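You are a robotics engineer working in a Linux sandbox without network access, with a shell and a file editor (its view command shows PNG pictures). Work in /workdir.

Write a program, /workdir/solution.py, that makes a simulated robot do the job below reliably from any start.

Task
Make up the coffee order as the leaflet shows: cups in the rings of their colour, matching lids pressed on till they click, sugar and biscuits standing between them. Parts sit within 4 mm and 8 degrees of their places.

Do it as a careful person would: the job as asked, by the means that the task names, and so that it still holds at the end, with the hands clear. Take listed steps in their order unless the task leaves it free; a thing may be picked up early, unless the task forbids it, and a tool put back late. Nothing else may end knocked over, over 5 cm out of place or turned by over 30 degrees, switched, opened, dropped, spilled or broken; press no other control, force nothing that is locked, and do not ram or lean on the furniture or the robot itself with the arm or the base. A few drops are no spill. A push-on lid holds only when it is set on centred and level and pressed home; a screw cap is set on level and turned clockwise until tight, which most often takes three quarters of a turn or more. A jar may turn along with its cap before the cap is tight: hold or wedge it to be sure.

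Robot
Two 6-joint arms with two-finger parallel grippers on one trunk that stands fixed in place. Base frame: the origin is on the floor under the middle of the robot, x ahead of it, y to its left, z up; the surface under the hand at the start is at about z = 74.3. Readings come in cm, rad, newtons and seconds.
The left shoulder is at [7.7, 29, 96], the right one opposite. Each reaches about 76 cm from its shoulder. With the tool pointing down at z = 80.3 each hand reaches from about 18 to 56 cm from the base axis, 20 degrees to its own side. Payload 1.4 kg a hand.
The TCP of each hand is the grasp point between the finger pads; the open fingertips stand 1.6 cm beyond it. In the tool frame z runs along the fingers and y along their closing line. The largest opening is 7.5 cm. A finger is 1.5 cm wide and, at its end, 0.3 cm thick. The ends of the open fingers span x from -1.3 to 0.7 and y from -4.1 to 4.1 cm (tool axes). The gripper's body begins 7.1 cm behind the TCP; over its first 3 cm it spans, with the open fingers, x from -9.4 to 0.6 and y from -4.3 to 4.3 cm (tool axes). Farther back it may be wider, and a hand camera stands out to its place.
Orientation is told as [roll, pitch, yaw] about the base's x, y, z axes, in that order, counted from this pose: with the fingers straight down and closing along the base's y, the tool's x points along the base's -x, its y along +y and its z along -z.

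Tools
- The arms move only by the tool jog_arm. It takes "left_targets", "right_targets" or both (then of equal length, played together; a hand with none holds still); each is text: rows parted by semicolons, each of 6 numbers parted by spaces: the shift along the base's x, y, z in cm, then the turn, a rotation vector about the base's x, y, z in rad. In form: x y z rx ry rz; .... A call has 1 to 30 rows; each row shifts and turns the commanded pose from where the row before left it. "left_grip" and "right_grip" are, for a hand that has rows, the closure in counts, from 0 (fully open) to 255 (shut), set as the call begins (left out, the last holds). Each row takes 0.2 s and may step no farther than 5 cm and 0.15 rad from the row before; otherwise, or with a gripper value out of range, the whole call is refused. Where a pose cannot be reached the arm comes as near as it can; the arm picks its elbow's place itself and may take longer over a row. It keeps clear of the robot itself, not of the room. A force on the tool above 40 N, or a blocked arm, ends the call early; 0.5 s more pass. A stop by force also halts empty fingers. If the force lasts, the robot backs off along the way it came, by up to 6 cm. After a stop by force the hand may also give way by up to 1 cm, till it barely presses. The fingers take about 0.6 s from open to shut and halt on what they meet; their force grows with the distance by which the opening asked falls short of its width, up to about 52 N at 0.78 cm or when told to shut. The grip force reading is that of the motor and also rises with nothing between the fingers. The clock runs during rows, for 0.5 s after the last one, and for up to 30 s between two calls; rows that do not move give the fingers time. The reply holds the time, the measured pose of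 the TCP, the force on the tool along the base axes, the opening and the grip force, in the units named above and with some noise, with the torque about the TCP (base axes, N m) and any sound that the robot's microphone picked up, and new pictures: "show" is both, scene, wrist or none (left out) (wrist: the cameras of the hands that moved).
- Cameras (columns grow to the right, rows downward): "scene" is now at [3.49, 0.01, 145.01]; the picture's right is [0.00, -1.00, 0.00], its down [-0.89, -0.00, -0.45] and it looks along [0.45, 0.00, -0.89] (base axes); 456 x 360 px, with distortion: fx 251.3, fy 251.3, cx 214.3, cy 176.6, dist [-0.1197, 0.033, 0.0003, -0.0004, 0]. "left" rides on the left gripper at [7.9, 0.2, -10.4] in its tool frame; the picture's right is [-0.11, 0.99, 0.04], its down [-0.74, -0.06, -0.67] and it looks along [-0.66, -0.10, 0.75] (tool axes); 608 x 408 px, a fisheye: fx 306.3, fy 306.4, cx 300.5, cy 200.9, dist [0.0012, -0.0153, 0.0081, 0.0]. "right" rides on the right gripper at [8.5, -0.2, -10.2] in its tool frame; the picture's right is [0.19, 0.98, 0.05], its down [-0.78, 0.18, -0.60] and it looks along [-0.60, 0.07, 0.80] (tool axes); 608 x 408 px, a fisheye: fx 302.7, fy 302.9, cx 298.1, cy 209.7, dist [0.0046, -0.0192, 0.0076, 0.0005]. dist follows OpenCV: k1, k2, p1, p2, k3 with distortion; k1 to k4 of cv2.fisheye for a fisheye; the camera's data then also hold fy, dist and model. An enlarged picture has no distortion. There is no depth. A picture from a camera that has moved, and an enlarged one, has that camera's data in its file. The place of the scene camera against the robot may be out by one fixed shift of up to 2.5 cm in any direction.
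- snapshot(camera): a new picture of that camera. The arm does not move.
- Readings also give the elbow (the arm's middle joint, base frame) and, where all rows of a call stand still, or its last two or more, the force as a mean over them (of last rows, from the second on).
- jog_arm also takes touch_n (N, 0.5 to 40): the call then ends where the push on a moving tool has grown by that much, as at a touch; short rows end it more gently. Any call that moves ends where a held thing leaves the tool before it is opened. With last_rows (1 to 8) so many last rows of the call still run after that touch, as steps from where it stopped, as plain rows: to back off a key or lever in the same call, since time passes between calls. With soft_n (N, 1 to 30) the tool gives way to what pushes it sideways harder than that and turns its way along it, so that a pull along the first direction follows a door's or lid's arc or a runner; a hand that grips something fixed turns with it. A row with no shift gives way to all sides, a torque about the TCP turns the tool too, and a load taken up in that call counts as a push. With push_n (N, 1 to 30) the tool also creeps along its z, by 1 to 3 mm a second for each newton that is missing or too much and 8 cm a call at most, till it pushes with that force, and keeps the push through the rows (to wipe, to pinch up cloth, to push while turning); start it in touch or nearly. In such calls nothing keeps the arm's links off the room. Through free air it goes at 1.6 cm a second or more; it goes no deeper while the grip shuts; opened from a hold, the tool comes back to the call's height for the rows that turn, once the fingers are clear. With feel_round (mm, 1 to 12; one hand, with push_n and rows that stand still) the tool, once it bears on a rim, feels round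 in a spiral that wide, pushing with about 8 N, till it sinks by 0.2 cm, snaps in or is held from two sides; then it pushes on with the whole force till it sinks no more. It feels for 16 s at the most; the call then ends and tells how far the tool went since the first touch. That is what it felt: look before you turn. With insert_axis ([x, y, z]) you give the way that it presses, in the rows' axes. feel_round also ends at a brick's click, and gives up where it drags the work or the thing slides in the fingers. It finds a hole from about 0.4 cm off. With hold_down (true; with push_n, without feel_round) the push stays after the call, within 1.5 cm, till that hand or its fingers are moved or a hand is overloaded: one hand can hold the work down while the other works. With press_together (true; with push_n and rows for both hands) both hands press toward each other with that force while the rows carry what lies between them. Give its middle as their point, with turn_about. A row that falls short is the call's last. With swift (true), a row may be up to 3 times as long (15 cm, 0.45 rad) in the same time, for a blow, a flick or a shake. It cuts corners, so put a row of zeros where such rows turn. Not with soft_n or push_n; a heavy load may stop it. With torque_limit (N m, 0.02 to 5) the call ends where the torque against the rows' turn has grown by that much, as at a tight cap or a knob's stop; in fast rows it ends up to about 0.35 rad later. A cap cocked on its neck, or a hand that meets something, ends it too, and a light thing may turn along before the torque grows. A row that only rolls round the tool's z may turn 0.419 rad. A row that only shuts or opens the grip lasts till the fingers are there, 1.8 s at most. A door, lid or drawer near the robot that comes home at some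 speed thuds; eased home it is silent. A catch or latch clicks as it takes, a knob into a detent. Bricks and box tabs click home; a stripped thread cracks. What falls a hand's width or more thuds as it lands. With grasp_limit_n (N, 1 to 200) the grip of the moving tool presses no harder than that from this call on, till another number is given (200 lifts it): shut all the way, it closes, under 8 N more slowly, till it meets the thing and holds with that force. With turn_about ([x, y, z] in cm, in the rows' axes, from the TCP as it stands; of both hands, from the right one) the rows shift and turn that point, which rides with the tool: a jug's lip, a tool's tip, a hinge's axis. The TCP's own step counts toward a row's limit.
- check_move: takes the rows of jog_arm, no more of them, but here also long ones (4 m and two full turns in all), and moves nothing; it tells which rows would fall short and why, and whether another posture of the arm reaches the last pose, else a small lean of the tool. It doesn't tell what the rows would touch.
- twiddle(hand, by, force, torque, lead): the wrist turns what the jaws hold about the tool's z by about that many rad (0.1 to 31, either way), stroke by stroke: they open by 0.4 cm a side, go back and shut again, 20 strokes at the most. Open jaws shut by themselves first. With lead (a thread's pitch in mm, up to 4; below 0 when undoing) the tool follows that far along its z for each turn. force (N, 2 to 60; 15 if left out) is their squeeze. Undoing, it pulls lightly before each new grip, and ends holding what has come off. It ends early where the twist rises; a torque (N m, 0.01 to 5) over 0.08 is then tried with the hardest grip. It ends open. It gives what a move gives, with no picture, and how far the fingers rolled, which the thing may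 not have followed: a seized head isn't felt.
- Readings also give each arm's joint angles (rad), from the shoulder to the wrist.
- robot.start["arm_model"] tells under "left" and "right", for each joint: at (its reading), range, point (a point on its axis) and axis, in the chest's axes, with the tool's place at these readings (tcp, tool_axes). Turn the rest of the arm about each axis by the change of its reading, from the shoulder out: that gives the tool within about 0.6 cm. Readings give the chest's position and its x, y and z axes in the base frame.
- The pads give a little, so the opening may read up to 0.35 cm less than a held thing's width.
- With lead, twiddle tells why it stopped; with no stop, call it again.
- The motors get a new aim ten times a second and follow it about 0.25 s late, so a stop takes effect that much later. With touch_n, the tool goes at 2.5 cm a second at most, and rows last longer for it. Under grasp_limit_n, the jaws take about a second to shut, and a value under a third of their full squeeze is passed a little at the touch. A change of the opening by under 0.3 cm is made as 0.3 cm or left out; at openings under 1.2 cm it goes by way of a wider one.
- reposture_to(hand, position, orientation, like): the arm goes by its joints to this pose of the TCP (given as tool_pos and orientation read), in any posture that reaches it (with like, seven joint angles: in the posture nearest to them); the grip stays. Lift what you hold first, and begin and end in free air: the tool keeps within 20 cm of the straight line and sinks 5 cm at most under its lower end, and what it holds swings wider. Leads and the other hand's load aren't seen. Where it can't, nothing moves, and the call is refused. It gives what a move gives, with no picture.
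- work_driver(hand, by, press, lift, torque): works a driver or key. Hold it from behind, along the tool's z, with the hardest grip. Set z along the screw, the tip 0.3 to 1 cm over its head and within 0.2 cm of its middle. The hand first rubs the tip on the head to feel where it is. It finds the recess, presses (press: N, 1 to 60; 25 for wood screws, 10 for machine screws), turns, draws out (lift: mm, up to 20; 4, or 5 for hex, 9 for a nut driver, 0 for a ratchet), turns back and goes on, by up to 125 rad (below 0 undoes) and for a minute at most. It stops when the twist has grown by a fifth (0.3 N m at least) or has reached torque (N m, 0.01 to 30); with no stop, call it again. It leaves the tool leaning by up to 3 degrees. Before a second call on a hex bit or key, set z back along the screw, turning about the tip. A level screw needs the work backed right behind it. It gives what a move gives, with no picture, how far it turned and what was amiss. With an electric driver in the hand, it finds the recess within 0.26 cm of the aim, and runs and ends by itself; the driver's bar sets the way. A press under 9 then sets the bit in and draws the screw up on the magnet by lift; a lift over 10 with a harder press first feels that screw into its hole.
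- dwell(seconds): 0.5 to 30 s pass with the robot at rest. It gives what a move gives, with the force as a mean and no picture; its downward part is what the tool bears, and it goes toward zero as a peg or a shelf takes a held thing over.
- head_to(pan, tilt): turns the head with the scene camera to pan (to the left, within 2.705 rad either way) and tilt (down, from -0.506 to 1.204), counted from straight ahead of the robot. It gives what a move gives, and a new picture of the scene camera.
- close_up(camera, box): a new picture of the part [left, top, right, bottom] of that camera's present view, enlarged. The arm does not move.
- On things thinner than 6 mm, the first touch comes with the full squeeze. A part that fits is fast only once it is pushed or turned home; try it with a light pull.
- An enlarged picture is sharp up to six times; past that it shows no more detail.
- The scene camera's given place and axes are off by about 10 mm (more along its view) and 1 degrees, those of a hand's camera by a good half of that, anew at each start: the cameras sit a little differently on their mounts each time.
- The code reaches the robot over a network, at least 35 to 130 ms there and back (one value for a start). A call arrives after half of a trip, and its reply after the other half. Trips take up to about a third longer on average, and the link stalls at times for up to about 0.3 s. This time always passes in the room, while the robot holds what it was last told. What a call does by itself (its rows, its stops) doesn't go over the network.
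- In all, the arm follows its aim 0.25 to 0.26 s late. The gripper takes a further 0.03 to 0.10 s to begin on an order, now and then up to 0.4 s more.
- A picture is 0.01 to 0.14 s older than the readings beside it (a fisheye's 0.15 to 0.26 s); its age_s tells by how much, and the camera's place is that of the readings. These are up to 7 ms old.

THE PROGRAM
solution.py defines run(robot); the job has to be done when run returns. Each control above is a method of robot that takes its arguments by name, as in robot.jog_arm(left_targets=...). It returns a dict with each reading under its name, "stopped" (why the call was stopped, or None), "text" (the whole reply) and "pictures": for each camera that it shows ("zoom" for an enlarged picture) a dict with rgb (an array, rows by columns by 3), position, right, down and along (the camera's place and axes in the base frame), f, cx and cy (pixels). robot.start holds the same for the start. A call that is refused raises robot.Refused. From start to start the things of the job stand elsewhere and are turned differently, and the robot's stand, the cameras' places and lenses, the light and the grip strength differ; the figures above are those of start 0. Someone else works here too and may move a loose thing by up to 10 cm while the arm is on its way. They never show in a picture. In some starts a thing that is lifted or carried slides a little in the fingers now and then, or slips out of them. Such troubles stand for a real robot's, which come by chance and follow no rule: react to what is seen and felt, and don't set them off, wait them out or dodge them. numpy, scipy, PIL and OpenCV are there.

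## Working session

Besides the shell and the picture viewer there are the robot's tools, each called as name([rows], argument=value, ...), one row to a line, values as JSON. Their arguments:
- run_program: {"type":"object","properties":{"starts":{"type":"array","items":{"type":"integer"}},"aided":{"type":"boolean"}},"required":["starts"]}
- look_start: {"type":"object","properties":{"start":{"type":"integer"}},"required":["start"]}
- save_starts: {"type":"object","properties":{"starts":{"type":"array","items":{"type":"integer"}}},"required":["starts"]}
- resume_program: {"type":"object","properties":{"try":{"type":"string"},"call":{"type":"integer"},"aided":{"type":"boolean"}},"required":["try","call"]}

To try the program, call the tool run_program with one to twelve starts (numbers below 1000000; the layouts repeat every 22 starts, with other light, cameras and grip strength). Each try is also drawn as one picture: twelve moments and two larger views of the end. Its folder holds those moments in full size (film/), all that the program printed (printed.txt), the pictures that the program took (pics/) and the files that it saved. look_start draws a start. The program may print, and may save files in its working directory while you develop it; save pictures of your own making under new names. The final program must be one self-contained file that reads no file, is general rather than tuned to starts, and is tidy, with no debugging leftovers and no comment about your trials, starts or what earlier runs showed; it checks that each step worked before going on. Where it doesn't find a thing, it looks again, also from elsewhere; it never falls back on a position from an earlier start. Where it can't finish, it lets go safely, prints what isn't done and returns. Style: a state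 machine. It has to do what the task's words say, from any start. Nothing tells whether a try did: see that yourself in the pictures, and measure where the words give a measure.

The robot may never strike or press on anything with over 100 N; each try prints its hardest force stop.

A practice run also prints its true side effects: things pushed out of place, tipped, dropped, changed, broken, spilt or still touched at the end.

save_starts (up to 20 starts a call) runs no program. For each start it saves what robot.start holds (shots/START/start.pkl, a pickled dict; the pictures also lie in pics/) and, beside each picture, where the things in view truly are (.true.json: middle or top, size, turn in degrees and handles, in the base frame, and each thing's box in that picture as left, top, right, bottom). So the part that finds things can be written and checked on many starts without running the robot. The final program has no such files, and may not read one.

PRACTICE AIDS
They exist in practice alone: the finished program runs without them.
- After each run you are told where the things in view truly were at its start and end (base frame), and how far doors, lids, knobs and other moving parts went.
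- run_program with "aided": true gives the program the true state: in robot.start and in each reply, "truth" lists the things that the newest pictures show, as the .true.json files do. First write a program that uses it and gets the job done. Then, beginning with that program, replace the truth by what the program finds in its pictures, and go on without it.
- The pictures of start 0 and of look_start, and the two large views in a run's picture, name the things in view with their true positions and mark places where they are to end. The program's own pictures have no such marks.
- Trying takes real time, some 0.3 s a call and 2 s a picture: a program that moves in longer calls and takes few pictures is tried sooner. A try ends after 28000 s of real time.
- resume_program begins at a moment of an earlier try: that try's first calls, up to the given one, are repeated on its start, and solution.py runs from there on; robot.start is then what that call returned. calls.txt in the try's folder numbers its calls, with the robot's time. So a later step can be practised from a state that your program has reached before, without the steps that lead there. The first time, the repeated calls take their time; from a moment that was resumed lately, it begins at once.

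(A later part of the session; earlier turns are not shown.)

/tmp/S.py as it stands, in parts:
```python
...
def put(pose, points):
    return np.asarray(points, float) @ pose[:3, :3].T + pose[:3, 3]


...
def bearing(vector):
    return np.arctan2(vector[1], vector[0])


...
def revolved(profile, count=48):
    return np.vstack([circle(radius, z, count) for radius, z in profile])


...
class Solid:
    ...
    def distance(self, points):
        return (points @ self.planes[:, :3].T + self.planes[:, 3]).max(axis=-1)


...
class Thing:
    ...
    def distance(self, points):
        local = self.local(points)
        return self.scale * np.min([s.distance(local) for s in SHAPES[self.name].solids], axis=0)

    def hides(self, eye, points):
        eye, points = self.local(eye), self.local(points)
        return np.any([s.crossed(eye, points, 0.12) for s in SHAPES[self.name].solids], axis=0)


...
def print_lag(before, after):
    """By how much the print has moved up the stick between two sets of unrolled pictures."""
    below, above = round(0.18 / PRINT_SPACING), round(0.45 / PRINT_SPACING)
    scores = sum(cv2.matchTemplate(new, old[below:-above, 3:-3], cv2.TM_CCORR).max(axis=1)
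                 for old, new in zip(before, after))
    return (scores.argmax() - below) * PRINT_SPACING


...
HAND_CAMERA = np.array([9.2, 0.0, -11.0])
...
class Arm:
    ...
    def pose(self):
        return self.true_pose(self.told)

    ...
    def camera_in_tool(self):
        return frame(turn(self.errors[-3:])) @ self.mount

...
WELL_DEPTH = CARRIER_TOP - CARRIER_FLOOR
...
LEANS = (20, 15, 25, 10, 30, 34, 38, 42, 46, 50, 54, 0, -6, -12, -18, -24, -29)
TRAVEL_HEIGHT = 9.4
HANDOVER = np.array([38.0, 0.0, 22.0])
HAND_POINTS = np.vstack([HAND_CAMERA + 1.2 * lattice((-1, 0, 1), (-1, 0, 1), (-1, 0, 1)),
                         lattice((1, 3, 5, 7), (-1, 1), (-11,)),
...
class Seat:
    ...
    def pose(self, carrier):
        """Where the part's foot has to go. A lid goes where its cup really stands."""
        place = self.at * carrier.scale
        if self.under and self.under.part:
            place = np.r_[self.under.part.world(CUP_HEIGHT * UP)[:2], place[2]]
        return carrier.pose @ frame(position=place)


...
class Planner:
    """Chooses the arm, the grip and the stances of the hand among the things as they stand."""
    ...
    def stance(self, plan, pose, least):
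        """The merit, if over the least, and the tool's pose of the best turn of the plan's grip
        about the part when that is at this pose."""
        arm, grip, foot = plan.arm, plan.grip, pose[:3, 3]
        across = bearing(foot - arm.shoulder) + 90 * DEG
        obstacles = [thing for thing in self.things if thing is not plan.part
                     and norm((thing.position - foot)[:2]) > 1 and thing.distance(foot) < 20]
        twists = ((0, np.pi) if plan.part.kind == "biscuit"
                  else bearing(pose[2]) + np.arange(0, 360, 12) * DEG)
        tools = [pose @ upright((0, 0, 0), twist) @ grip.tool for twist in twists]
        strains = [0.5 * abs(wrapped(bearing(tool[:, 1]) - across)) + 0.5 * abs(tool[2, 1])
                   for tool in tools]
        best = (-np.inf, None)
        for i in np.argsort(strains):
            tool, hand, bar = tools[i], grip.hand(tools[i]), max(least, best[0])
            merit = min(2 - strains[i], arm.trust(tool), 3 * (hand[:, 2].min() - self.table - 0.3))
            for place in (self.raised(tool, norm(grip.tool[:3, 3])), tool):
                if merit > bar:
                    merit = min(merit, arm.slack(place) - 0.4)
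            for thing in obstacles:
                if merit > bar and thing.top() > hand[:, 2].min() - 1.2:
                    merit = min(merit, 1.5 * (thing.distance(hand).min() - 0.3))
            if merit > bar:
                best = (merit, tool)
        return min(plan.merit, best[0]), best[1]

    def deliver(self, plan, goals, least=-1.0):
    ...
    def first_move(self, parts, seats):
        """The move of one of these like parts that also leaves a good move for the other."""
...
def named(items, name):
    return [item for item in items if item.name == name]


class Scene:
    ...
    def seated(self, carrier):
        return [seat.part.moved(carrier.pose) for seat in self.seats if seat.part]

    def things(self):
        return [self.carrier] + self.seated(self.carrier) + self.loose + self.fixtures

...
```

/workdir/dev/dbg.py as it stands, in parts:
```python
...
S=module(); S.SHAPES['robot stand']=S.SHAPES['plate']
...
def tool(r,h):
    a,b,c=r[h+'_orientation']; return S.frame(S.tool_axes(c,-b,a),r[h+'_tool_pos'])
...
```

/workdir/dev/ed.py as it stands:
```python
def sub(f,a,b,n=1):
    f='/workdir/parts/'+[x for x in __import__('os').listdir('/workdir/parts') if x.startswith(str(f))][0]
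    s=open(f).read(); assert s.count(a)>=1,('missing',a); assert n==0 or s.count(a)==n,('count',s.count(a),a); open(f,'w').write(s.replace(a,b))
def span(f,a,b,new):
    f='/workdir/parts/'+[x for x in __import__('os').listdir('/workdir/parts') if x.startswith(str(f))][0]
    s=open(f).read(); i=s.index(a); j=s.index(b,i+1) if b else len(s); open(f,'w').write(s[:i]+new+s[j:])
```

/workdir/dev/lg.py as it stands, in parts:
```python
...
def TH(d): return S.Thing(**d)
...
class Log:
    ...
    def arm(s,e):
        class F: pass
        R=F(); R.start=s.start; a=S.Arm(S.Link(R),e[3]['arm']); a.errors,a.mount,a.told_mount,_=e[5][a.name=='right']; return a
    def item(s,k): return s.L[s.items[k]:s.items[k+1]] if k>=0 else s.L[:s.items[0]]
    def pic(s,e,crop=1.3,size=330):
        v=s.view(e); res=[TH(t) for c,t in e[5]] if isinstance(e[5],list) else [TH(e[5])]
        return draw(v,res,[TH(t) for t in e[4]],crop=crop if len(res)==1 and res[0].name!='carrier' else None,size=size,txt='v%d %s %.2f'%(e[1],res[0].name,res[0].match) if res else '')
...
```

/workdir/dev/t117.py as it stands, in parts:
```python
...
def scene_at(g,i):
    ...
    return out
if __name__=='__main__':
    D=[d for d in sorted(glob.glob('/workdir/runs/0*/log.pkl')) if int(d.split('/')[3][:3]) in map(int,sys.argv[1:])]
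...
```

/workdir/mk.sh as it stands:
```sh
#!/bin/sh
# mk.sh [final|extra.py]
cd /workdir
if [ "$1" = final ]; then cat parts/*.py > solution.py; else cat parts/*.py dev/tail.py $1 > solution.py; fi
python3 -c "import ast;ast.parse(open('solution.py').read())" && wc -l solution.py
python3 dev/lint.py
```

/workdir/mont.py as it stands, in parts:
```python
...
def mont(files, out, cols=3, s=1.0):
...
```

```bash
cd /workdir/dev && export OMP_NUM_THREADS=1 && cat t104.py; python3 t104.py 33 | cut -c1-260 | head -90
```

```text
from lg import *
for d in sorted(glob.glob('/workdir/runs/%03d_start*'%int(sys.argv[1]))):
    r=d.split('/')[-1].replace('_start',':')
    if len(sys.argv)>2 and r.split(':')[1] not in sys.argv[2:]: continue
    g=Log(r)
    for k in range(len(g.items)-1):
        I=g.item(k)
        if 'stick' not in I[0][3]['part']['name']: continue
        print('==',r,g.head(k)); rows=[]; lag=0
        a=I[0][3]['release']; hd=S.bearing(a[:3,3]-S.SHOULDER*(1,1 if I[0][3]['arm']=='left' else -1,1)); R=S.turn(-hd*S.UP)
        for e in I:
            if e[0]=='hole': rows.append([e[7],e[1],e[2],*(R@e[3])[:2],e[4],0,e[8]])
            if e[0]=='print': rows[-1][6]=e[2]
        rows=np.array(rows)
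        for v in np.unique(rows[:,0]):
            q=rows[rows[:,0]==v]
            print(' T%d c%d w%d n%d'%(v,q[0,1],q[0,7],len(q)),' '.join('%.2f(%d,%d)%s%s'%(x[2],round(100*x[3]),round(100*x[4]),'L%d'%round(100*x[6]) if abs(x[6])>.04 else '','m%.2f'%x[5] if x[5]<.8 else '') for x in q))
== 033:309 #8 call 396 sugar stick left merit 2.0 lean 20 at [56.7 35.8] hd 1 -> [49.5 9.1] hd -23
 T1 c430 w1 n13 1.53(3,3) 1.18(18,3) 1.02(14,-2) 0.84(1,3)m0.75 0.69(-11,4)m0.79 0.47(-16,3)m0.78 0.18(5,1)m0.78 -0.05(-4,-2) -0.14(-4,-1) -0.41(-9,-1) -0.65(-9,-1) -0.97(2,-1) -1.14(5,-1)
== 033:309 #9 call 480 sugar stick right merit 1.4 lean 34 at [62.8 -16.1] hd 17 -> [45.5 9.2] hd 37
 T1 c514 w1 n9 1.57(2,6) 1.43(-4,5) 1.04(15,8)m0.79 0.78(17,1)m0.72 0.72(9,2)m0.71 0.41(7,-3)m0.67 0.17(-2,-4)m0.69 0.18(-12,-4)m0.67 -0.00(-15,-4)L6
 T2 c556 w1 n13 1.69(2,6) 1.39(8,8) 1.26(4,4) 0.88(14,9)m0.76 0.71(3,3)m0.72 0.62(-23,-10)m0.75 0.23(-5,-5)m0.62 0.07(-8,-5)m0.75 -0.10(-9,-3)m0.76 -0.29(-8,-1) -0.43(-8,-2) -0.65(-11,-1) -1.01(-2,7)m0.70
== 033:313 #8 call 396 sugar stick right merit 1.6 lean 30 at [61.4 -29.1] hd 4 -> [44.5 7.8] hd 44
 T1 c431 w1 n13 1.60(7,1) 1.50(4,3) 1.17(8,5) 0.99(0,5) 0.68(-7,3) 0.51(-2,3)m0.77 0.43(-15,1)m0.77 0.17(-8,3)m0.70 -0.12(2,3) -0.34(6,3) -0.69(9,0) -0.84(7,0) -1.04(1,0)
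== 033:313 #9 call 481 sugar stick left merit 1.6 lean 30 at [62.0 36.8] hd 6 -> [48.4 8.2] hd -16
 T1 c515 w1 n8 1.54(7,1) 1.22(9,3) 1.03(9,1)m0.78 0.82(-3,4)m0.77 0.70(-3,5)m0.71 0.51(-12,-13)m0.71 0.23(-9,0)m0.75 -0.04(-10,-1)
 T2 c553 w1 n8 1.56(-2,2) 1.41(5,5) 1.17(-7,5) 0.65(12,9)m0.77 0.60(12,5)m0.71 0.39(13,-2)m0.74 0.19(-19,0)m0.72 0.00(-18,-3)
 T3 c591 w1 n14 1.71(-1,7) 1.46(-3,9) 1.21(4,5) 0.90(12,5)m0.78 0.75(-6,7)m0.76 0.33(6,-4) 0.24(5,-4) 0.16(-1,-4) -0.22(-4,-1) -0.39(-1,-2) -0.58(6,-3) -0.74(5,0) -0.98(4,5)m0.80 -1.22(8,3)m0.78
== 033:315 #8 call 405 sugar stick right merit 2.0 lean 20 at [45.7 -32.0] hd 1 -> [33.7 2.4] hd 50
 T1 c439 w1 n14 1.53(10,5) 1.44(-3,1) 1.28(2,0) 0.96(-3,1) 0.84(-11,-7) 0.64(-11,-8) 0.33(-3,1) 0.17(0,1) -0.17(-2,1) -0.41(1,1) -0.60(2,2) -0.78(3,3) -0.98(-1,3) -1.24(3,4)
== 033:315 #9 call 493 sugar stick left merit 1.8 lean 20 at [54.0 30.9] hd -5 -> [33.5 6.8] hd -22
 T1 c528 w1 n13 1.50(0,18) 1.36(-6,-12) 1.15(-8,-2) 0.84(2,6) 0.64(-4,3) 0.46(-15,1) 0.28(-5,1) 0.06(-2,-1) -0.24(2,-2) -0.38(-5,2) -0.56(-3,1) -0.81(-5,2) -1.28(13,-2)
== 033:317 #9 call 418 sugar stick left merit 2.0 lean 20 at [51.9 26.5] hd -9 -> [35.5 2.8] hd -40
 T1 c452 w1 n7 1.36(9,-8) 1.14(10,11) 0.83(3,14) 0.65(-6,-3)m0.79 0.45(-2,-2) 0.24(-9,-3) -0.04(9,1)
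 T2 c489 w1 n10 1.62(3,-6) 1.29(8,-6) 1.13(9,-1) 0.92(6,-1) 0.69(0,7)m0.77 0.51(-13,11)m0.78 0.25(-11,10) 0.12(-14,3) -0.17(-14,1)L6 -0.36(-13,-4)L15
 T3 c535 w1 n12 1.34(18,4) 1.17(15,-3) 1.06(6,-4) 0.96(-2,-4) 0.54(12,-1) 0.40(9,-1) 0.13(9,-1) 0.02(9,-1) -0.33(4,-1) -0.67(7,-1)L-6 -0.73(1,-2) -1.05(9,3)
== 033:317 #10 call 583 sugar stick right merit 1.9 lean 20 at [53.8 -25.8] hd 3 -> [35.2 -1.7] hd 32
 T1 c618 w1 n8 1.63(3,4) 1.52(2,5) 1.24(-1,5) 1.05(-5,6) 0.86(-6,0) 0.58(7,-1) 0.36(-1,-5)m0.77 0.01(7,-3)
 T2 c658 w1 n6 1.53(11,8) 1.15(17,9) 1.14(-11,8) 0.88(0,-2) 0.57(10,-3) 0.29(18,-2)
 T3 c692 w1 n13 1.60(17,-4) 1.37(17,10) 1.00(15,11)m0.79 0.82(11,0)m0.79 0.75(7,-1) 0.42(7,-3) 0.23(1,-2) 0.08(4,-3) -0.19(7,-1) -0.45(0,-2) -0.65(1,-1) -0.84(0,-2) -1.01(-6,-3)
== 033:318 #8 call 411 sugar stick right merit 2.0 lean 20 at [48.6 -33.0] hd -4 -> [33.1 -0.2] hd 48
 T1 c445 w1 n6 1.48(3,2) 1.40(-7,2) 1.11(-2,-4) 0.90(2,-2) 0.75(-8,-10) 0.26(16,-1)m0.76
 T2 c477 w1 n13 1.56(9,2) 1.29(1,3) 1.17(-4,2) 0.87(6,2) 0.71(-8,0) 0.46(-8,-1) 0.32(-3,-1) -0.05(-2,-1) -0.18(-7,-2) -0.38(-9,-1) -0.66(0,-1) -0.84(-6,0) -1.05(-8,-1)
== 033:318 #9 call 527 sugar stick left merit 1.8 lean 20 at [51.3 30.0] hd 0 -> [29.2 0.6] hd -60
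 T1 c562 w1 n14 1.58(1,0) 1.36(-4,-1) 1.19(1,-1) 0.97(4,0) 0.70(-6,5) 0.41(8,4) 0.26(-2,-5) 0.05(-3,-4) -0.15(-3,-4) -0.40(-3,-4) -0.69(-2,1) -0.79(-2,-1) -0.99(-5,-1) -1.37(4,1)
== 033:319 #9 call 411 sugar stick left merit 1.8 lean 25 at [58.8 29.3] hd 2 -> [37.6 -1.6] hd -44
 T1 c446 w1 n13 1.52(2,8) 1.21(3,1) 0.98(8,-2) 0.79(2,-3) 0.58(5,-3) 0.38(0,-3) 0.12(0,-1) -0.06(-6,2) -0.32(-5,5) -0.53(1,3) -0.70(-6,2) -0.90(-3,2) -1.22(-2,1)
== 033:319 #10 call 496 sugar stick right merit 1.8 lean 25 at [57.3 -30.5] hd 3 -> [39.0 2.0] hd 40
 T1 c530 w1 n14 1.55(14,3) 1.29(7,2) 1.12(6,2) 0.97(10,2) 0.71(1,-1) 0.45(1,-2) 0.32(-1,-2) 0.06(-2,-2) -0.19(-6,-2) -0.33(-10,0) -0.54(-2,0) -0.83(8,0) -0.96(6,0) -1.27(7,1)
== 033:320 #8 call 403 sugar stick right merit 2.0 lean 20 at [56.7 -32.0] hd -6 -> [38.8 3.0] hd 45
 T1 c438 w1 n14 1.72(0,11) 1.20(15,16)m0.73 1.17(10,8)m0.69 0.91(6,8) 0.70(2,-5)m0.64 0.59(-1,-5)m0.64 0.35(-6,-6)m0.60 0.18(-3,-5)m0.68 -0.14(1,-2) -0.27(-3,0)m0.78 -0.44(-3,1) -0.75(-3,-1)m0.72 -0.91(-4,-1)m0.76 -1.20(-4,-2)m0.76
== 033:320 #9 call 491 sugar stick left merit 1.6 lean 30 at [61.8 30.8] hd 5 -> [42.2 1.1] hd -39
 T1 c526 w1 n8 1.66(6,2) 1.45(-2,2) 1.33(-1,2) 0.99(-10,1) 0.80(-8,6)m0.79 0.49(-7,-7) 0.24(12,-9)m0.75 0.11(3,-2)L33
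 T2 c564 w1 n7 1.51(-6,0) 1.27(4,0) 1.16(-6,1) 0.95(-14,4)m0.78 0.71(-3,2)m0.79 0.51(-8,-1) 0.21(-8,-1)L33
 T3 c599 w1 n9 1.60(-5,-1) 1.39(0,0) 1.15(1,0) 0.88(5,1) 0.69(-3,4) 0.54(-5,4) 0.35(5,-6) 0.15(4,-7)m0.75 -0.04(6,0)L30
 T4 c640 w1 n8 1.57(4,9) 1.36(0,9) 0.94(7,-6) 0.82(8,-5) 0.71(-2,-1) 0.55(-1,-2) 0.24(-3,-1) 0.12(-6,-2)L33m0.79
 T5 c678 w1 n6 1.59(-4,4) 1.42(-4,4) 1.08(4,4) 0.97(2,3) 0.63(-2,12) 0.36(11,16)L33
 T6 c710 w1 n8 1.55(5,6) 1.27(14,6) 1.09(8,1) 0.92(-3,0) 0.68(-3,4) 0.43(-2,-2)m0.77 0.34(-9,-2) 0.14(-8,-3)L33m0.79
 T7 c748 w1 n8 1.53(-3,11) 1.37(-7,5) 1.17(3,-9) 0.90(-8,1) 0.69(-2,5)m0.79 0.49(9,-6)m0.79 0.31(4,4)m0.78 0.07(2,2)L30
 T8 c786 w1 n7 1.55(20,1) 1.42(13,2) 1.12(5,1) 0.91(-2,1) 0.69(-6,6) 0.48(-2,3) 0.21(-8,-3)L33m0.79
 T9 c821 w1 n7 1.54(8,8) 1.29(6,-7) 0.97(11,-8) 0.77(7,4) 0.63(2,4) 0.45(4,6)m0.80 0.20(-1,2)L33
 T10 c856 w1 n8 1.37(9,-5) 1.27(1,-6) 1.14(5,-5) 0.93(-1,-6) 0.71(8,-5)m0.78 0.41(10,-2)m0.76 0.24(-2,-3)m0.75 0.03(0,-5)L36
 T11 c894 w1 n9 1.51(-2,7) 1.38(-15,7) 0.97(4,5) 0.67(7,13)m0.79 0.64(-2,8)m0.79 0.40(-1,12) 0.32(-9,13) 0.08(-2,-8) -0.15(-3,-8)L39
 T12 c935 w1 n8 1.63(-5,0) 1.44(0,2) 1.12(-3,2) 0.97(-14,2) 0.78(-8,5) 0.49(-3,0)m0.77 0.31(-2,-1)m0.78 0.08(2,-2)L33
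 T13 c973 w1 n8 1.53(21,14) 1.43(13,-3) 1.15(-1,-4) 1.00(1,-4) 0.78(5,-3) 0.52(6,-1) 0.37(-13,-1)m0.75 0.22(-10,0)L30m0.71
 T14 c1011 w1 n9 1.56(4,6) 1.34(3,8) 1.03(2,-4) 0.92(6,-4) 0.84(2,1) 0.51(5,2)m0.74 0.27(-1,3) 0.24(-8,4)m0.76 -0.04(1,-1)L30
 T15 c1052 w1 n8 1.51(5,9) 1.24(9,-11) 1.07(3,-11) 0.93(-6,12)m0.77 0.53(16,17) 0.33(9,-10) 0.29(-4,-9)m0.77 0.01(1,2)L33
 T16 c1090 w1 n6 1.48(2,18) 1.36(0,-13) 1.04(1,-17) 0.91(5,-5) 0.61(5,0) 0.33(4,0)L33m0.75
 T17 c1122 w1 n8 1.49(-5,9) 1.21(8,-3) 0.93(10,4) 0.72(-2,-1) 0.60(1,9)m0.77 0.46(4,14)m0.79 0.21(3,-5)m0.75 -0.12(5,2)L24
 T18 c1160 w1 n7 1.51(7,9) 1.19(4,4) 1.06(6,2) 0.87(-2,-3) 0.66(3,-2) 0.42(2,-1)m0.77 0.23(5,0)L33m0.78
 T19 c1195 w1 n8 1.68(-3,-2) 1.42(-11,-2) 1.17(-2,-2) 0.99(1,-3) 0.81(-4,5) 0.55(-6,6)m0.79 0.31(-6,9)m0.80 0.01(-4,-3)L33
 T20 c1233 w1 n7 1.52(-4,2) 1.39(-16,2) 1.11(-6,2) 0.85(-4,2) 0.65(-1,10)m0.74 0.41(-12,6)m0.74 0.12(-4,-1)L33
 T21 c1268 w1 n7 1.51(4,5) 1.34(0,6) 1.19(-4,-4) 0.92(10,-1) 0.74(9,1)m0.79 0.52(8,2) 0.23(0,2)L33m0.76
 T22 c1303 w1 n8 1.56(11,5) 1.31(8,-5) 1.17(6,-4) 0.78(13,-9) 0.74(1,-6) 0.56(-4,-6)m0.76 0.21(-7,-7)m0.75 -0.05(-10,-5)L33
 T23 c1341 w1 n8 1.52(16,0) 1.22(16,-4) 1.02(-5,7) 0.94(-12,6)m0.79 0.83(-11,9) 0.55(-8,15)m0.78 0.29(-10,0)m0.77 -0.01(-1,1)L33
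 T24 c1379 w1 n8 1.52(-9,1) 1.32(-3,1) 1.02(-5,1) 0.91(-5,1) 0.58(-5,10)m0.74 0.44(-5,-10)m0.79 0.24(-3,-8)m0.74 -0.14(1,-5)L33
 T25 c1417 w1 n7 1.55(0,-1) 1.23(9,4) 1.08(0,2) 0.82(-10,7) 0.60(4,-4)m0.79 0.41(11,-4)m0.77 0.11(14,-4)L33
== 033:320 #10 call 1464 sugar stick left merit 1.5 lean 10 at [37.6 30.0] hd 4 -> [42.3 0.9] hd 21
 T1 c1498 w1 n14 1.93(-41,12) 1.22(19,-14) 1.21(12,-13)L6m0.79 1.14(0,3)m0.78 0.93(-12,2)L6 0.74(-15,4) 0.39(4,3) 0.33(-5,2) 0.11(-6,3) -0.29(4,3) -0.57(0,2)L-6 -0.61(-7,1)m0.78 -0.71(-7,0)L-6m0.76 -1.05(0,-2)m0.76
== 033:321 #8 call 401 sugar stick left merit 2.0 lean 20 at [56.0 34.1] hd 4 -> [40.7 7.7] hd -30
 T1 c435 w1 n13 1.37(9,2) 1.18(7,2) 1.18(-21,0) 1.00(-20,5)m0.78 0.64(0,1)m0.71 0.52(-2,0) 0.40(0,0) 0.22(-6,-1) -0.02(-3,0) -0.31(-7,1) -0.53(-8,1) -0.81(6,-1)m0.76 -1.02(-1,-1)m0.76
== 033:321 #9 call 485 sugar stick right merit 1.6 lean 30 at [60.0 -22.9] hd 10 -> [41.2 3.1] hd 42
 T1 c520 w1 n8 1.55(-7,12) 1.36(3,-8) 1.16(0,-9) 0.86(11,-3) 0.74(7,7) 0.57(-7,6)m0.77 0.22(2,5)m0.77 0.03(4,-10)
 T2 c560 w1 n7 1.48(18,5) 1.23(9,6) 1.00(4,0) 0.73(4,-5)m0.78 0.64(-1,-5) 0.25(-2,3)m0.72 0.12(-20,5)
 T3 c597 w1 n12 1.57(10,0) 1.23(8,0) 1.04(7,1) 0.63(13,-2) 0.52(-2,-4) 0.39(2,-4) 0.17(3,-3) -0.19(10,-2) -0.39(10,-2) -0.53(9,0) -0.85(10,1) -1.09(6,4)
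== 033:322 #9 call 433 sugar stick left merit 2.0 lean 20 at [53.7 38.9] hd 15 -> [45.3 12.8] hd -21
 T1 c467 w1 n8 1.56(-6,1) 1.40(-1,-1) 1.10(0,-1) 0.95(2,3) 0.70(-6,3) 0.51(-1,-4) 0.20(3,-10) 0.08(-10,-9)
 T2 c507 w1 n13 1.49(7,-1) 1.20(8,-1) 0.98(0,0) 0.80(-7,3) 0.57(-9,3) 0.41(-10,3) 0.18(-9,-3)m0.79 -0.05(-7,-4) -0.21(-9,-6) -0.55(2,2) -0.77(3,2) -0.98(-3,3) -1.30(4,4)
== 033:322 #10 call 557 sugar stick right merit 0.6 lean 54 at [71.0 -18.8] hd 15 -> [46.3 8.4] hd 15
 T1 c591 w1 n7 1.29(14,17) 1.11(11,-26)L6 1.01(-10,12)L6 0.71(-2,-1) 0.32(7,-4) 0.22(-5,-5) 0.11(-15,-7)
 T2 c629 w1 n13 1.57(-4,1) 1.26(-12,-1) 1.08(-7,5) 0.79(-7,-6) 0.45(12,3) 0.31(5,4) 0.21(0,3) -0.17(6,5) -0.28(0,6)L-6 -0.56(-5,-3) -0.75(-7,3) -0.96(-8,1) -1.16(-8,3)
== 033:323 #9 call 404 sugar stick left merit 1.6 lean 30 at [62.4 32.7] hd 5 -> [50.2 5.9] hd -23
 T1 c438 w1 n13 1.54(2,4) 1.38(-5,1) 1.10(11,-2) 0.80(13,0) 0.65(3,1)m0.72 0.53(-2,1)m0.74 0.25(0,0)m0.75 0.05(0,-2) -0.26(-3,-1) -0.38(-12,-2) -0.61(-8,-2) -0.81(-3,-1) -1.03(-4,-1)
== 033:323 #10 call 488 sugar stick right merit 1.6 lean 30 at [57.4 -29.0] hd -4 -> [50.3 1.5] hd 25
 T1 c522 w1 n8 1.57(10,3) 1.26(16,3) 0.79(8,-9) 0.75(4,-4) 0.63(-5,-2) 0.41(2,-2) 0.11(-4,-2) 0.04(-10,-1)
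 T2 c560 w1 n5 1.55(3,5) 1.35(-2,4) 1.00(14,2) 0.70(24,-2)m0.75 0.42(21,-1)
 T3 c591 w1 n13 1.62(-5,-1) 1.34(1,-5) 1.17(-7,-5) 0.72(15,-10)m0.78 0.76(-2,7) 0.56(8,4) 0.37(6,3) 0.22(0,3) -0.13(4,5) -0.36(2,3) -0.52(-2,3) -0.74(3,3) -1.04(2,-5)
== 033:324 #10 call 444 sugar stick right merit 1.9 lean 20 at [56.4 -22.2] hd 6 -> [42.0 2.0] hd 42
 T1 c478 w1 n7 1.47(9,16) 1.16(16,16) 1.06(4,6) 0.89(-4,-13) 0.47(11,-13) 0.46(-7,-12) -0.00(5,10)
 T2 c515 w1 n14 1.88(-12,-4) 1.69(-18,-3) 1.46(-18,11) 1.33(-15,7) 1.13(-16,8) 0.83(-2,2) 0.49(-4,-2) 0.42(-8,-2) 0.12(-8,-1) -0.02(-8,0) -0.28(-2,2)L6 -0.50(-2,3) -0.72(-6,6) -1.00(-2,-3)
== 033:324 #11 call 570 sugar stick left merit 1.8 lean 25 at [58.1 30.9] hd -3 -> [42.5 6.7] hd -30
 T1 c604 w1 n9 1.59(-7,2) 1.36(5,0) 1.16(2,0)m0.77 0.96(7,5)m0.67 0.62(0,4)m0.72 0.50(-2,0)m0.77 0.31(-1,-3)m0.71 0.13(-9,-4)m0.76 -0.15(-5,-5)L12m0.78
 T2 c647 w1 n9 1.48(3,5) 1.23(2,-7)m0.74 0.99(-2,-7)m0.78 0.88(-15,-8)m0.76 0.69(-7,7)m0.73 0.36(-12,8)m0.73 0.16(-12,6)m0.78 -0.13(-11,0)L6m0.76 -0.28(-10,2)L12
 T3 c690 w1 n13 1.50(6,6)m0.79 1.28(-3,-2) 1.09(4,-1)m0.72 0.78(-1,5)m0.70 0.55(9,4)m0.71 0.40(4,0)m0.73 0.15(6,-4)m0.79 -0.09(10,-6)m0.75 -0.36(10,-3)m0.69 -0.53(11,-3)m0.69 -0.77(6,-2) -0.93(7,-2) -1.18(6,8)m0.71
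== 033:325 #8 call 396 sugar stick right merit 2.0 lean 20 at [55.5 -24.1] hd 10 -> [31.3 4.4] hd 57
 T1 c432 w1 n13 1.56(5,3) 1.39(3,3) 1.10(1,4) 0.95(1,4) 0.66(-2,-6) 0.41(-3,-6) 0.23(2,-6) 0.06(0,2) -0.16(-5,3) -0.44(-4,3)L-6 -0.63(-2,3) -0.82(-5,5) -1.03(-5,3)m0.79
== 033:325 #9 call 483 sugar stick left merit 1.1 lean 42 at [66.4 30.2] hd -3 -> [35.3 4.9] hd -15
```

```bash
cd /workdir/dev && export OMP_NUM_THREADS=1 && cat > t130.py <<'E'
from lg import *
g=Log('33:320'); I=g.item(9)
P=[];h=None
for e in I:
    if e[0]=='hole': h=e
    if e[0]=='print' and h[7] in(1,2): P.append((h,e))
ims=[]
for v in (0,1):
    ims.append(np.hstack([np.pad(np.clip(128+1500*e[1][v],0,255),((2,2),(2,2))) for h,e in P]))
im=cv2.resize(np.vstack(ims).astype(np.uint8),None,fx=2.4,fy=2.4,interpolation=cv2.INTER_NEAREST)
cv2.imwrite('/workdir/v/b.png',im)
print([(round(h[2],2),round(e[2],2)) for h,e in P])
F=[e for e in I if e[0]=='fit' and e[3]['name']=='foot of a stick'][:8]
ims=[]
for e in (F[4],F[6],F[7]):
    ims.append(g.pic(e,crop=3,size=400))
for e in (F[4],F[6],F[7]):
    n,p=e[7][0]; ims.append(g.pic((e[0],n,p)+tuple(e[3:]),crop=3,size=400))
mont(ims,'/workdir/v/a.png',3)
E
python3 t130.py
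```

```text
[(np.float64(1.66), np.float64(0.0)), (np.float64(1.45), np.float64(0.0)), (np.float64(1.33), np.float64(0.0)), (np.float64(0.99), np.float64(0.03)), (np.float64(0.8), np.float64(-0.03)), (np.float64(0.49), np.float64(0.0)), (np.float64(0.24), np.float64(0.0)), (np.float64(0.11), np.float64(0.33)), (np.float64(1.51), np.float64(0.0)), (np.float64(1.27), np.float64(0.03)), (np.float64(1.16), np.float64(-0.03)), (np.float64(0.95), np.float64(0.0)), (np.float64(0.71), np.float64(0.03)), (np.float64(0.51), np.float64(0.0)), (np.float64(0.21), np.float64(0.33))]
```

View /workdir/v/b.png

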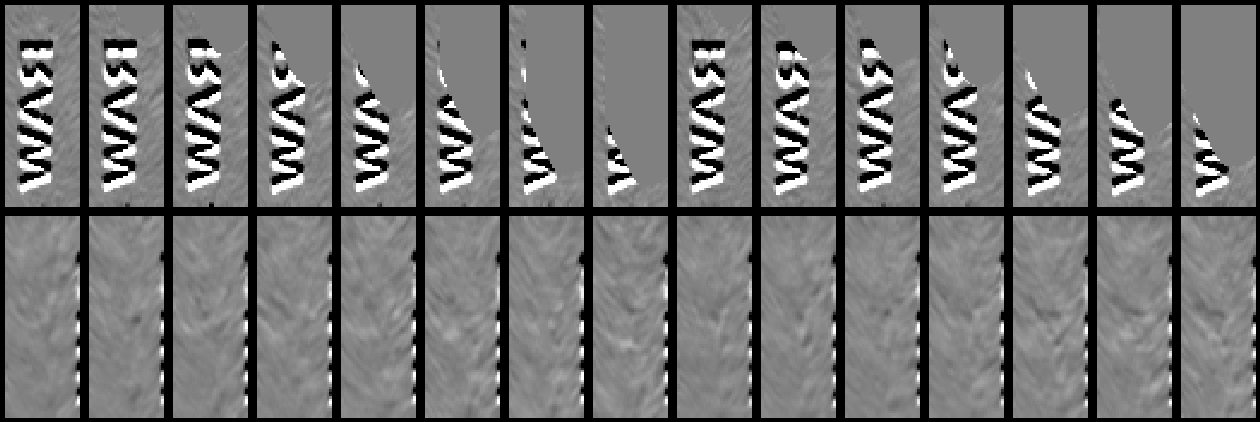

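View /workdir/v/a.png

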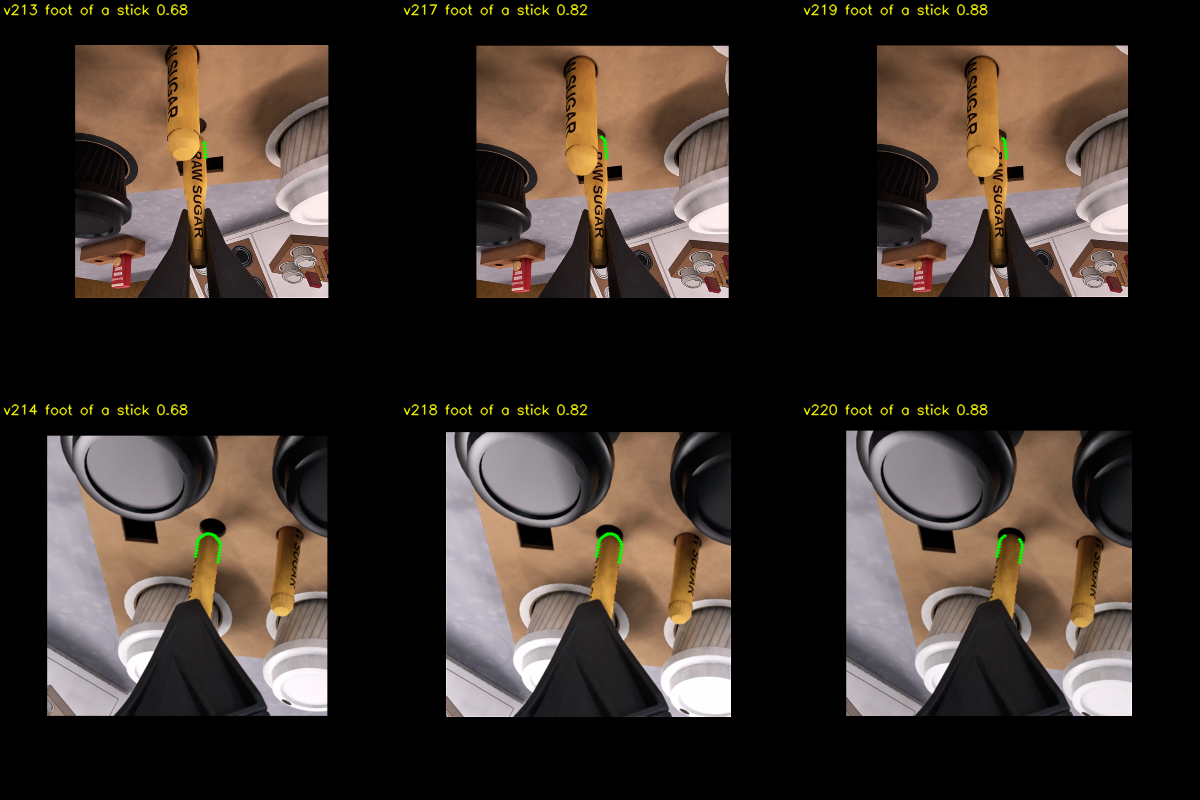

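```bash
cd /workdir/dev && export OMP_NUM_THREADS=1 && cat > t131.py <<'E'
from lg import *
def lag2(before, after):
    below, above = 6, 15
    scores = sum(cv2.matchTemplate(np.pad(new, ((below, above), (3, 3))), old, cv2.TM_CCORR).max(axis=1)
                 for old, new in zip(before, after))
    return (scores.argmax() - below) * 0.03
n=0
for d in sorted(glob.glob('/workdir/runs/03[0-3]_start*')):
    r=d.split('/')[-1].replace('_start',':'); g=Log(r); free=None; key=None; out=[]
    for k in range(len(g.items)-1):
        for e in g.item(k):
            if e[0]=='hole':
                h=e
                if key!=(k,h[7]): key=(k,h[7]); free=None
            if e[0]=='print':
                a=S.print_lag(free or e[1],e[1]); b=lag2(free or e[1],e[1]); n+=1
                if h[2]>.25: free=e[1]
                if (abs(a)>.075)!=(abs(b)>.075) or abs(a)>.075 or abs(b)>.075: out.append('#%dT%d h%.2f %d>%d'%(k,h[7],h[2],round(100*a),round(100*b)))
    if out: print(r,' | '.join(out))
print(n)
E
python3 t131.py
```

```text
Traceback (most recent call last):
  File "/workdir/dev/t131.py", line 9, in <module>
    r=d.split('/')[-1].replace('_start',':'); g=Log(r); free=None; key=None; out=[]
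                                                ~~~^^^
  File "/workdir/dev/lg.py", line 9, in __init__
    s.L,s.V,s.start=pickle.load(open(d+'/log.pkl','rb'))
                                ~~~~^^^^^^^^^^^^^^^^^^^
FileNotFoundError: [Errno 2] No such file or directory: '/workdir/runs/030_start12/log.pkl'
```

```bash
cd /workdir/dev && export OMP_NUM_THREADS=1 && sed -i "s#03\[0-3\]_start\*')#03[0-3]_start*/log.pkl')#; s#d.split('/')\[-1\]#d.split('/')[-2]#" t131.py && python3 t131.py
```

```text
032:311 #9T2 h-0.43 21>18
032:38 #10T1 h-0.36 15>15
033:317 #9T2 h-0.36 15>15
033:320 #9T1 h0.11 33>0 | #9T2 h0.21 33>0 | #9T3 h-0.04 30>-3 | #9T4 h0.12 33>0 | #9T5 h0.36 33>0 | #9T6 h0.14 33>0 | #9T7 h0.07 30>0 | #9T8 h0.21 33>0 | #9T9 h0.20 33>0 | #9T10 h0.03 36>3 | #9T11 h-0.15 39>6 | #9T12 h0.08 33>0 | #9T13 h0.22 30>-3 | #9T14 h-0.04 30>-3 | #9T15 h0.01 33>0 | #9T16 h0.33 33>3 | #9T17 h-0.12 24>0 | #9T18 h0.23 33>0 | #9T19 h0.01 33>0 | #9T20 h0.12 33>3 | #9T21 h0.23 33>0 | #9T22 h-0.05 33>0 | #9T23 h-0.01 33>3 | #9T24 h-0.14 33>0 | #9T25 h0.11 33>3
033:322 #10T1 h1.01 6>9
033:324 #11T1 h-0.15 12>12 | #11T2 h-0.28 12>12
973
```

```bash
cd /workdir/dev && export OMP_NUM_THREADS=1 && python3 - <<'E'
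from ed import *
sub(2,'''    scores = sum(cv2.matchTemplate(new, old[below:-above, 3:-3], cv2.TM_CCORR).max(axis=1)
                 for old, new in zip(before, after))
''','''    padded = [np.pad(new, ((below, above), (3, 3))) for new in after]
    scores = sum(cv2.matchTemplate(new, old, cv2.TM_CCORR).max(axis=1)
                 for old, new in zip(before, padded))
''')
sub(4,'''                    merit = min(merit, 1.5 * (thing.distance(hand).min() - 0.3))
''','''                    merit = min(merit, 1.5 * (thing.distance(hand).min() - 0.3))
                if merit > bar and thing.kind == plan.part.kind == "stick":
                    hidden = thing.hides(put(tool, HAND_CAMERA), put(pose, HOLE_MOUTH))
                    merit = min(merit, 2 - 1.5 * hidden.mean())
''')
sub(4,'''TRAVEL_HEIGHT = 9.4
''','''TRAVEL_HEIGHT = 9.4
HOLE_MOUTH = revolved([(1, WELL_DEPTH), (1, WELL_DEPTH + 1.5)], 12)
''')
E
cd .. && ./mk.sh && cd dev && cat dbg.py | head -20 && cat > t132.py <<'E'
from lg import *
from t117 import scene_at
from multiprocessing import Pool
def one(d):
    r=d.split('/')[-2].replace('_start',':'); g=Log(r); out=[]
    for k in range(len(g.items)-1):
        e=g.item(k)[0]; p=e[3]
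        if 'stick' not in p['part']['name']: continue
        i=g.items[k]; 
        try: sc,views=scene_at(g,i)
        except Exception as x: continue
        sticks=[t for t in sc.seated(sc.carrier) if t.kind=='stick']
        if not sticks: continue
        sc.loose=[TH(t) for t in e[6]]
        arms=[g.arm((0,0,0,dict(arm=n),0,e[5])) for n in('left','right')]
        P=S.Planner(arms,sc.carrier,sc.things()); seats=[s for s in sc.seats if s.kind=='stick' and not s.part]
        pl=P.first_move(S.named(sc.loose,'sugar stick'),seats)
        goal=seats[0].pose(sc.carrier); a=g.arm(e)
        foot=S.put(goal,S.revolved([(.6,2.6),(.6,3.6),(.6,4.6)],12))
        hid=lambda tool:sticks[0].hides((tool@a.camera_in_tool())[:3,3],foot).mean()
        hd=lambda t:np.degrees(S.bearing(t[:3,1])-np.pi/2); ln=lambda t:np.degrees(np.arccos(-t[2,2]))
        nT=sum(x[0]=='state' and x[2]=='thread' for x in g.item(k))
        out.append('%s #%d T%d old m%.2f hd%.0f l%.0f hid%.2f | new m%.2f hd%.0f l%.0f hid%.2f'%(r,k,nT,p['merit'],hd(p['release']),ln(p['release']),hid(p['release']),pl.merit,hd(pl.release),ln(pl.release),hid(pl.release)))
    return out
if __name__=='__main__':
    with Pool(2) as P:
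        for o in P.imap(one,sorted(glob.glob('/workdir/runs/03[23]_start*/log.pkl'))):
            for x in o: print(x,flush=True)
E
python3 t132.py
```

```text
2289 solution.py
NO ATTR mean
UNUSED MORPH_OPEN
UNUSED MORPH_CLOSE
UNUSED ZYZ
UNUSED INTER_LINEAR
import sys,glob,types,pickle,cv2,numpy as np
sys.path[:0]=['/workdir']
from mont import mont
np.set_printoptions(precision=2,suppress=True,linewidth=200)
def source(): return ''.join(open(f).read() for f in sorted(glob.glob('/workdir/parts/*.py')))
def module():
    m=types.ModuleType('S'); sys.modules['S']=m; open('/tmp/S.py','w').write(source()); exec(compile(source(),'/tmp/S.py','exec'),m.__dict__); return m
S=module(); S.SHAPES['robot stand']=S.SHAPES['plate']
def draw(view,things,screens=(),crop=None,size=400,txt=''):
    I=np.clip(view.rgb,0,255).astype(np.uint8)[...,::-1]; A=[S.outline(view,t,screens)[1] for t in things]
    lo=np.zeros(2); w,h=view.size
    if crop and len(np.vstack(A)):
        B=np.vstack([view.project(t.corners()) for t in things]); w=h=(B.max(0)-B.min(0)).max()*crop; lo=(B.min(0)+B.max(0))/2-w/2
    k=size/w; I=cv2.warpAffine(I,np.array([[k,0,-k*lo[0]],[0,k,-k*lo[1]]]),(size,int(h*k)),flags=cv2.INTER_CUBIC)
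    for px,col in zip(A,[(0,255,0),(255,0,255),(255,255,0),(0,0,255)]*9):
        for u in (px-lo)*k: cv2.circle(I,(int(u[0]*8),int(u[1]*8)),9,col,-1,cv2.LINE_AA,3)
    cv2.putText(I,txt,(3,14),0,.45,(0,255,255),1,cv2.LINE_AA)
    return I
def tool(r,h):
    a,b,c=r[h+'_orientation']; return S.frame(S.tool_axes(c,-b,a),r[h+'_tool_pos'])
032:308 #9 T1 old m1.97 hd45 l20 hid0.00 | new m1.97 hd45 l20 hid0.00
032:310 #9 T1 old m1.44 hd30 l34 hid0.00 | new m1.44 hd30 l34 hid0.00
032:311 #9 T3 old m1.28 hd17 l38 hid0.00 | new m1.28 hd17 l38 hid0.00
032:312 #9 T1 old m2.00 hd52 l20 hid0.00 | new m2.00 hd52 l20 hid0.00
032:313 #9 T0 old m1.14 hd-60 l54 hid0.00 | new m1.14 hd-60 l54 hid0.00
032:313 #10 T0 old m0.26 hd48 l60 hid0.00 | new m0.26 hd48 l60 hid0.00
032:314 #9 T1 old m1.60 hd-37 l30 hid0.00 | new m1.60 hd-37 l30 hid0.00
032:315 #9 T1 old m1.84 hd-58 l20 hid0.00 | new m1.84 hd-58 l20 hid0.00
032:316 #9 T1 old m1.97 hd-36 l20 hid0.00 | new m1.97 hd-36 l20 hid0.00
032:34 #9 T1 old m1.60 hd-39 l30 hid0.39 | new m1.60 hd-63 l30 hid0.00
032:36 #9 T2 old m0.68 hd51 l50 hid0.00 | new m0.68 hd51 l50 hid0.00
032:38 #10 T3 old m1.80 hd-31 l25 hid0.00 | new m1.80 hd-31 l25 hid0.00
033:309 #9 T2 old m1.44 hd37 l34 hid0.00 | new m1.44 hd37 l34 hid0.00
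033:313 #9 T3 old m1.60 hd-16 l30 hid0.00 | new m1.60 hd-28 l30 hid0.00
033:315 #9 T1 old m1.84 hd-22 l20 hid0.00 | new m1.84 hd-22 l20 hid0.00
033:317 #10 T3 old m1.90 hd32 l20 hid0.00 | new m1.90 hd32 l20 hid0.00
033:318 #9 T1 old m1.83 hd-60 l20 hid0.00 | new m1.83 hd-60 l20 hid0.00
033:319 #10 T1 old m1.80 hd40 l25 hid0.00 | new m1.80 hd40 l25 hid0.00
033:320 #9 T25 old m1.60 hd-39 l30 hid0.92 | new m1.60 hd-63 l30 hid0.00
033:320 #10 T1 old m1.48 hd21 l10 hid0.00 | new m1.80 hd-51 l15 hid0.00
033:321 #9 T3 old m1.60 hd42 l30 hid0.00 | new m1.60 hd42 l30 hid0.00
033:322 #10 T2 old m0.64 hd15 l54 hid0.00 | new m0.64 hd15 l54 hid0.00
033:323 #10 T3 old m1.60 hd25 l30 hid0.00 | new m1.60 hd25 l30 hid0.00
033:324 #11 T3 old m1.80 hd-30 l25 hid0.00 | new m1.80 hd-30 l25 hid0.00
033:325 #9 T1 old m1.12 hd-15 l42 hid0.00 | new m1.12 hd-75 l42 hid0.00
```

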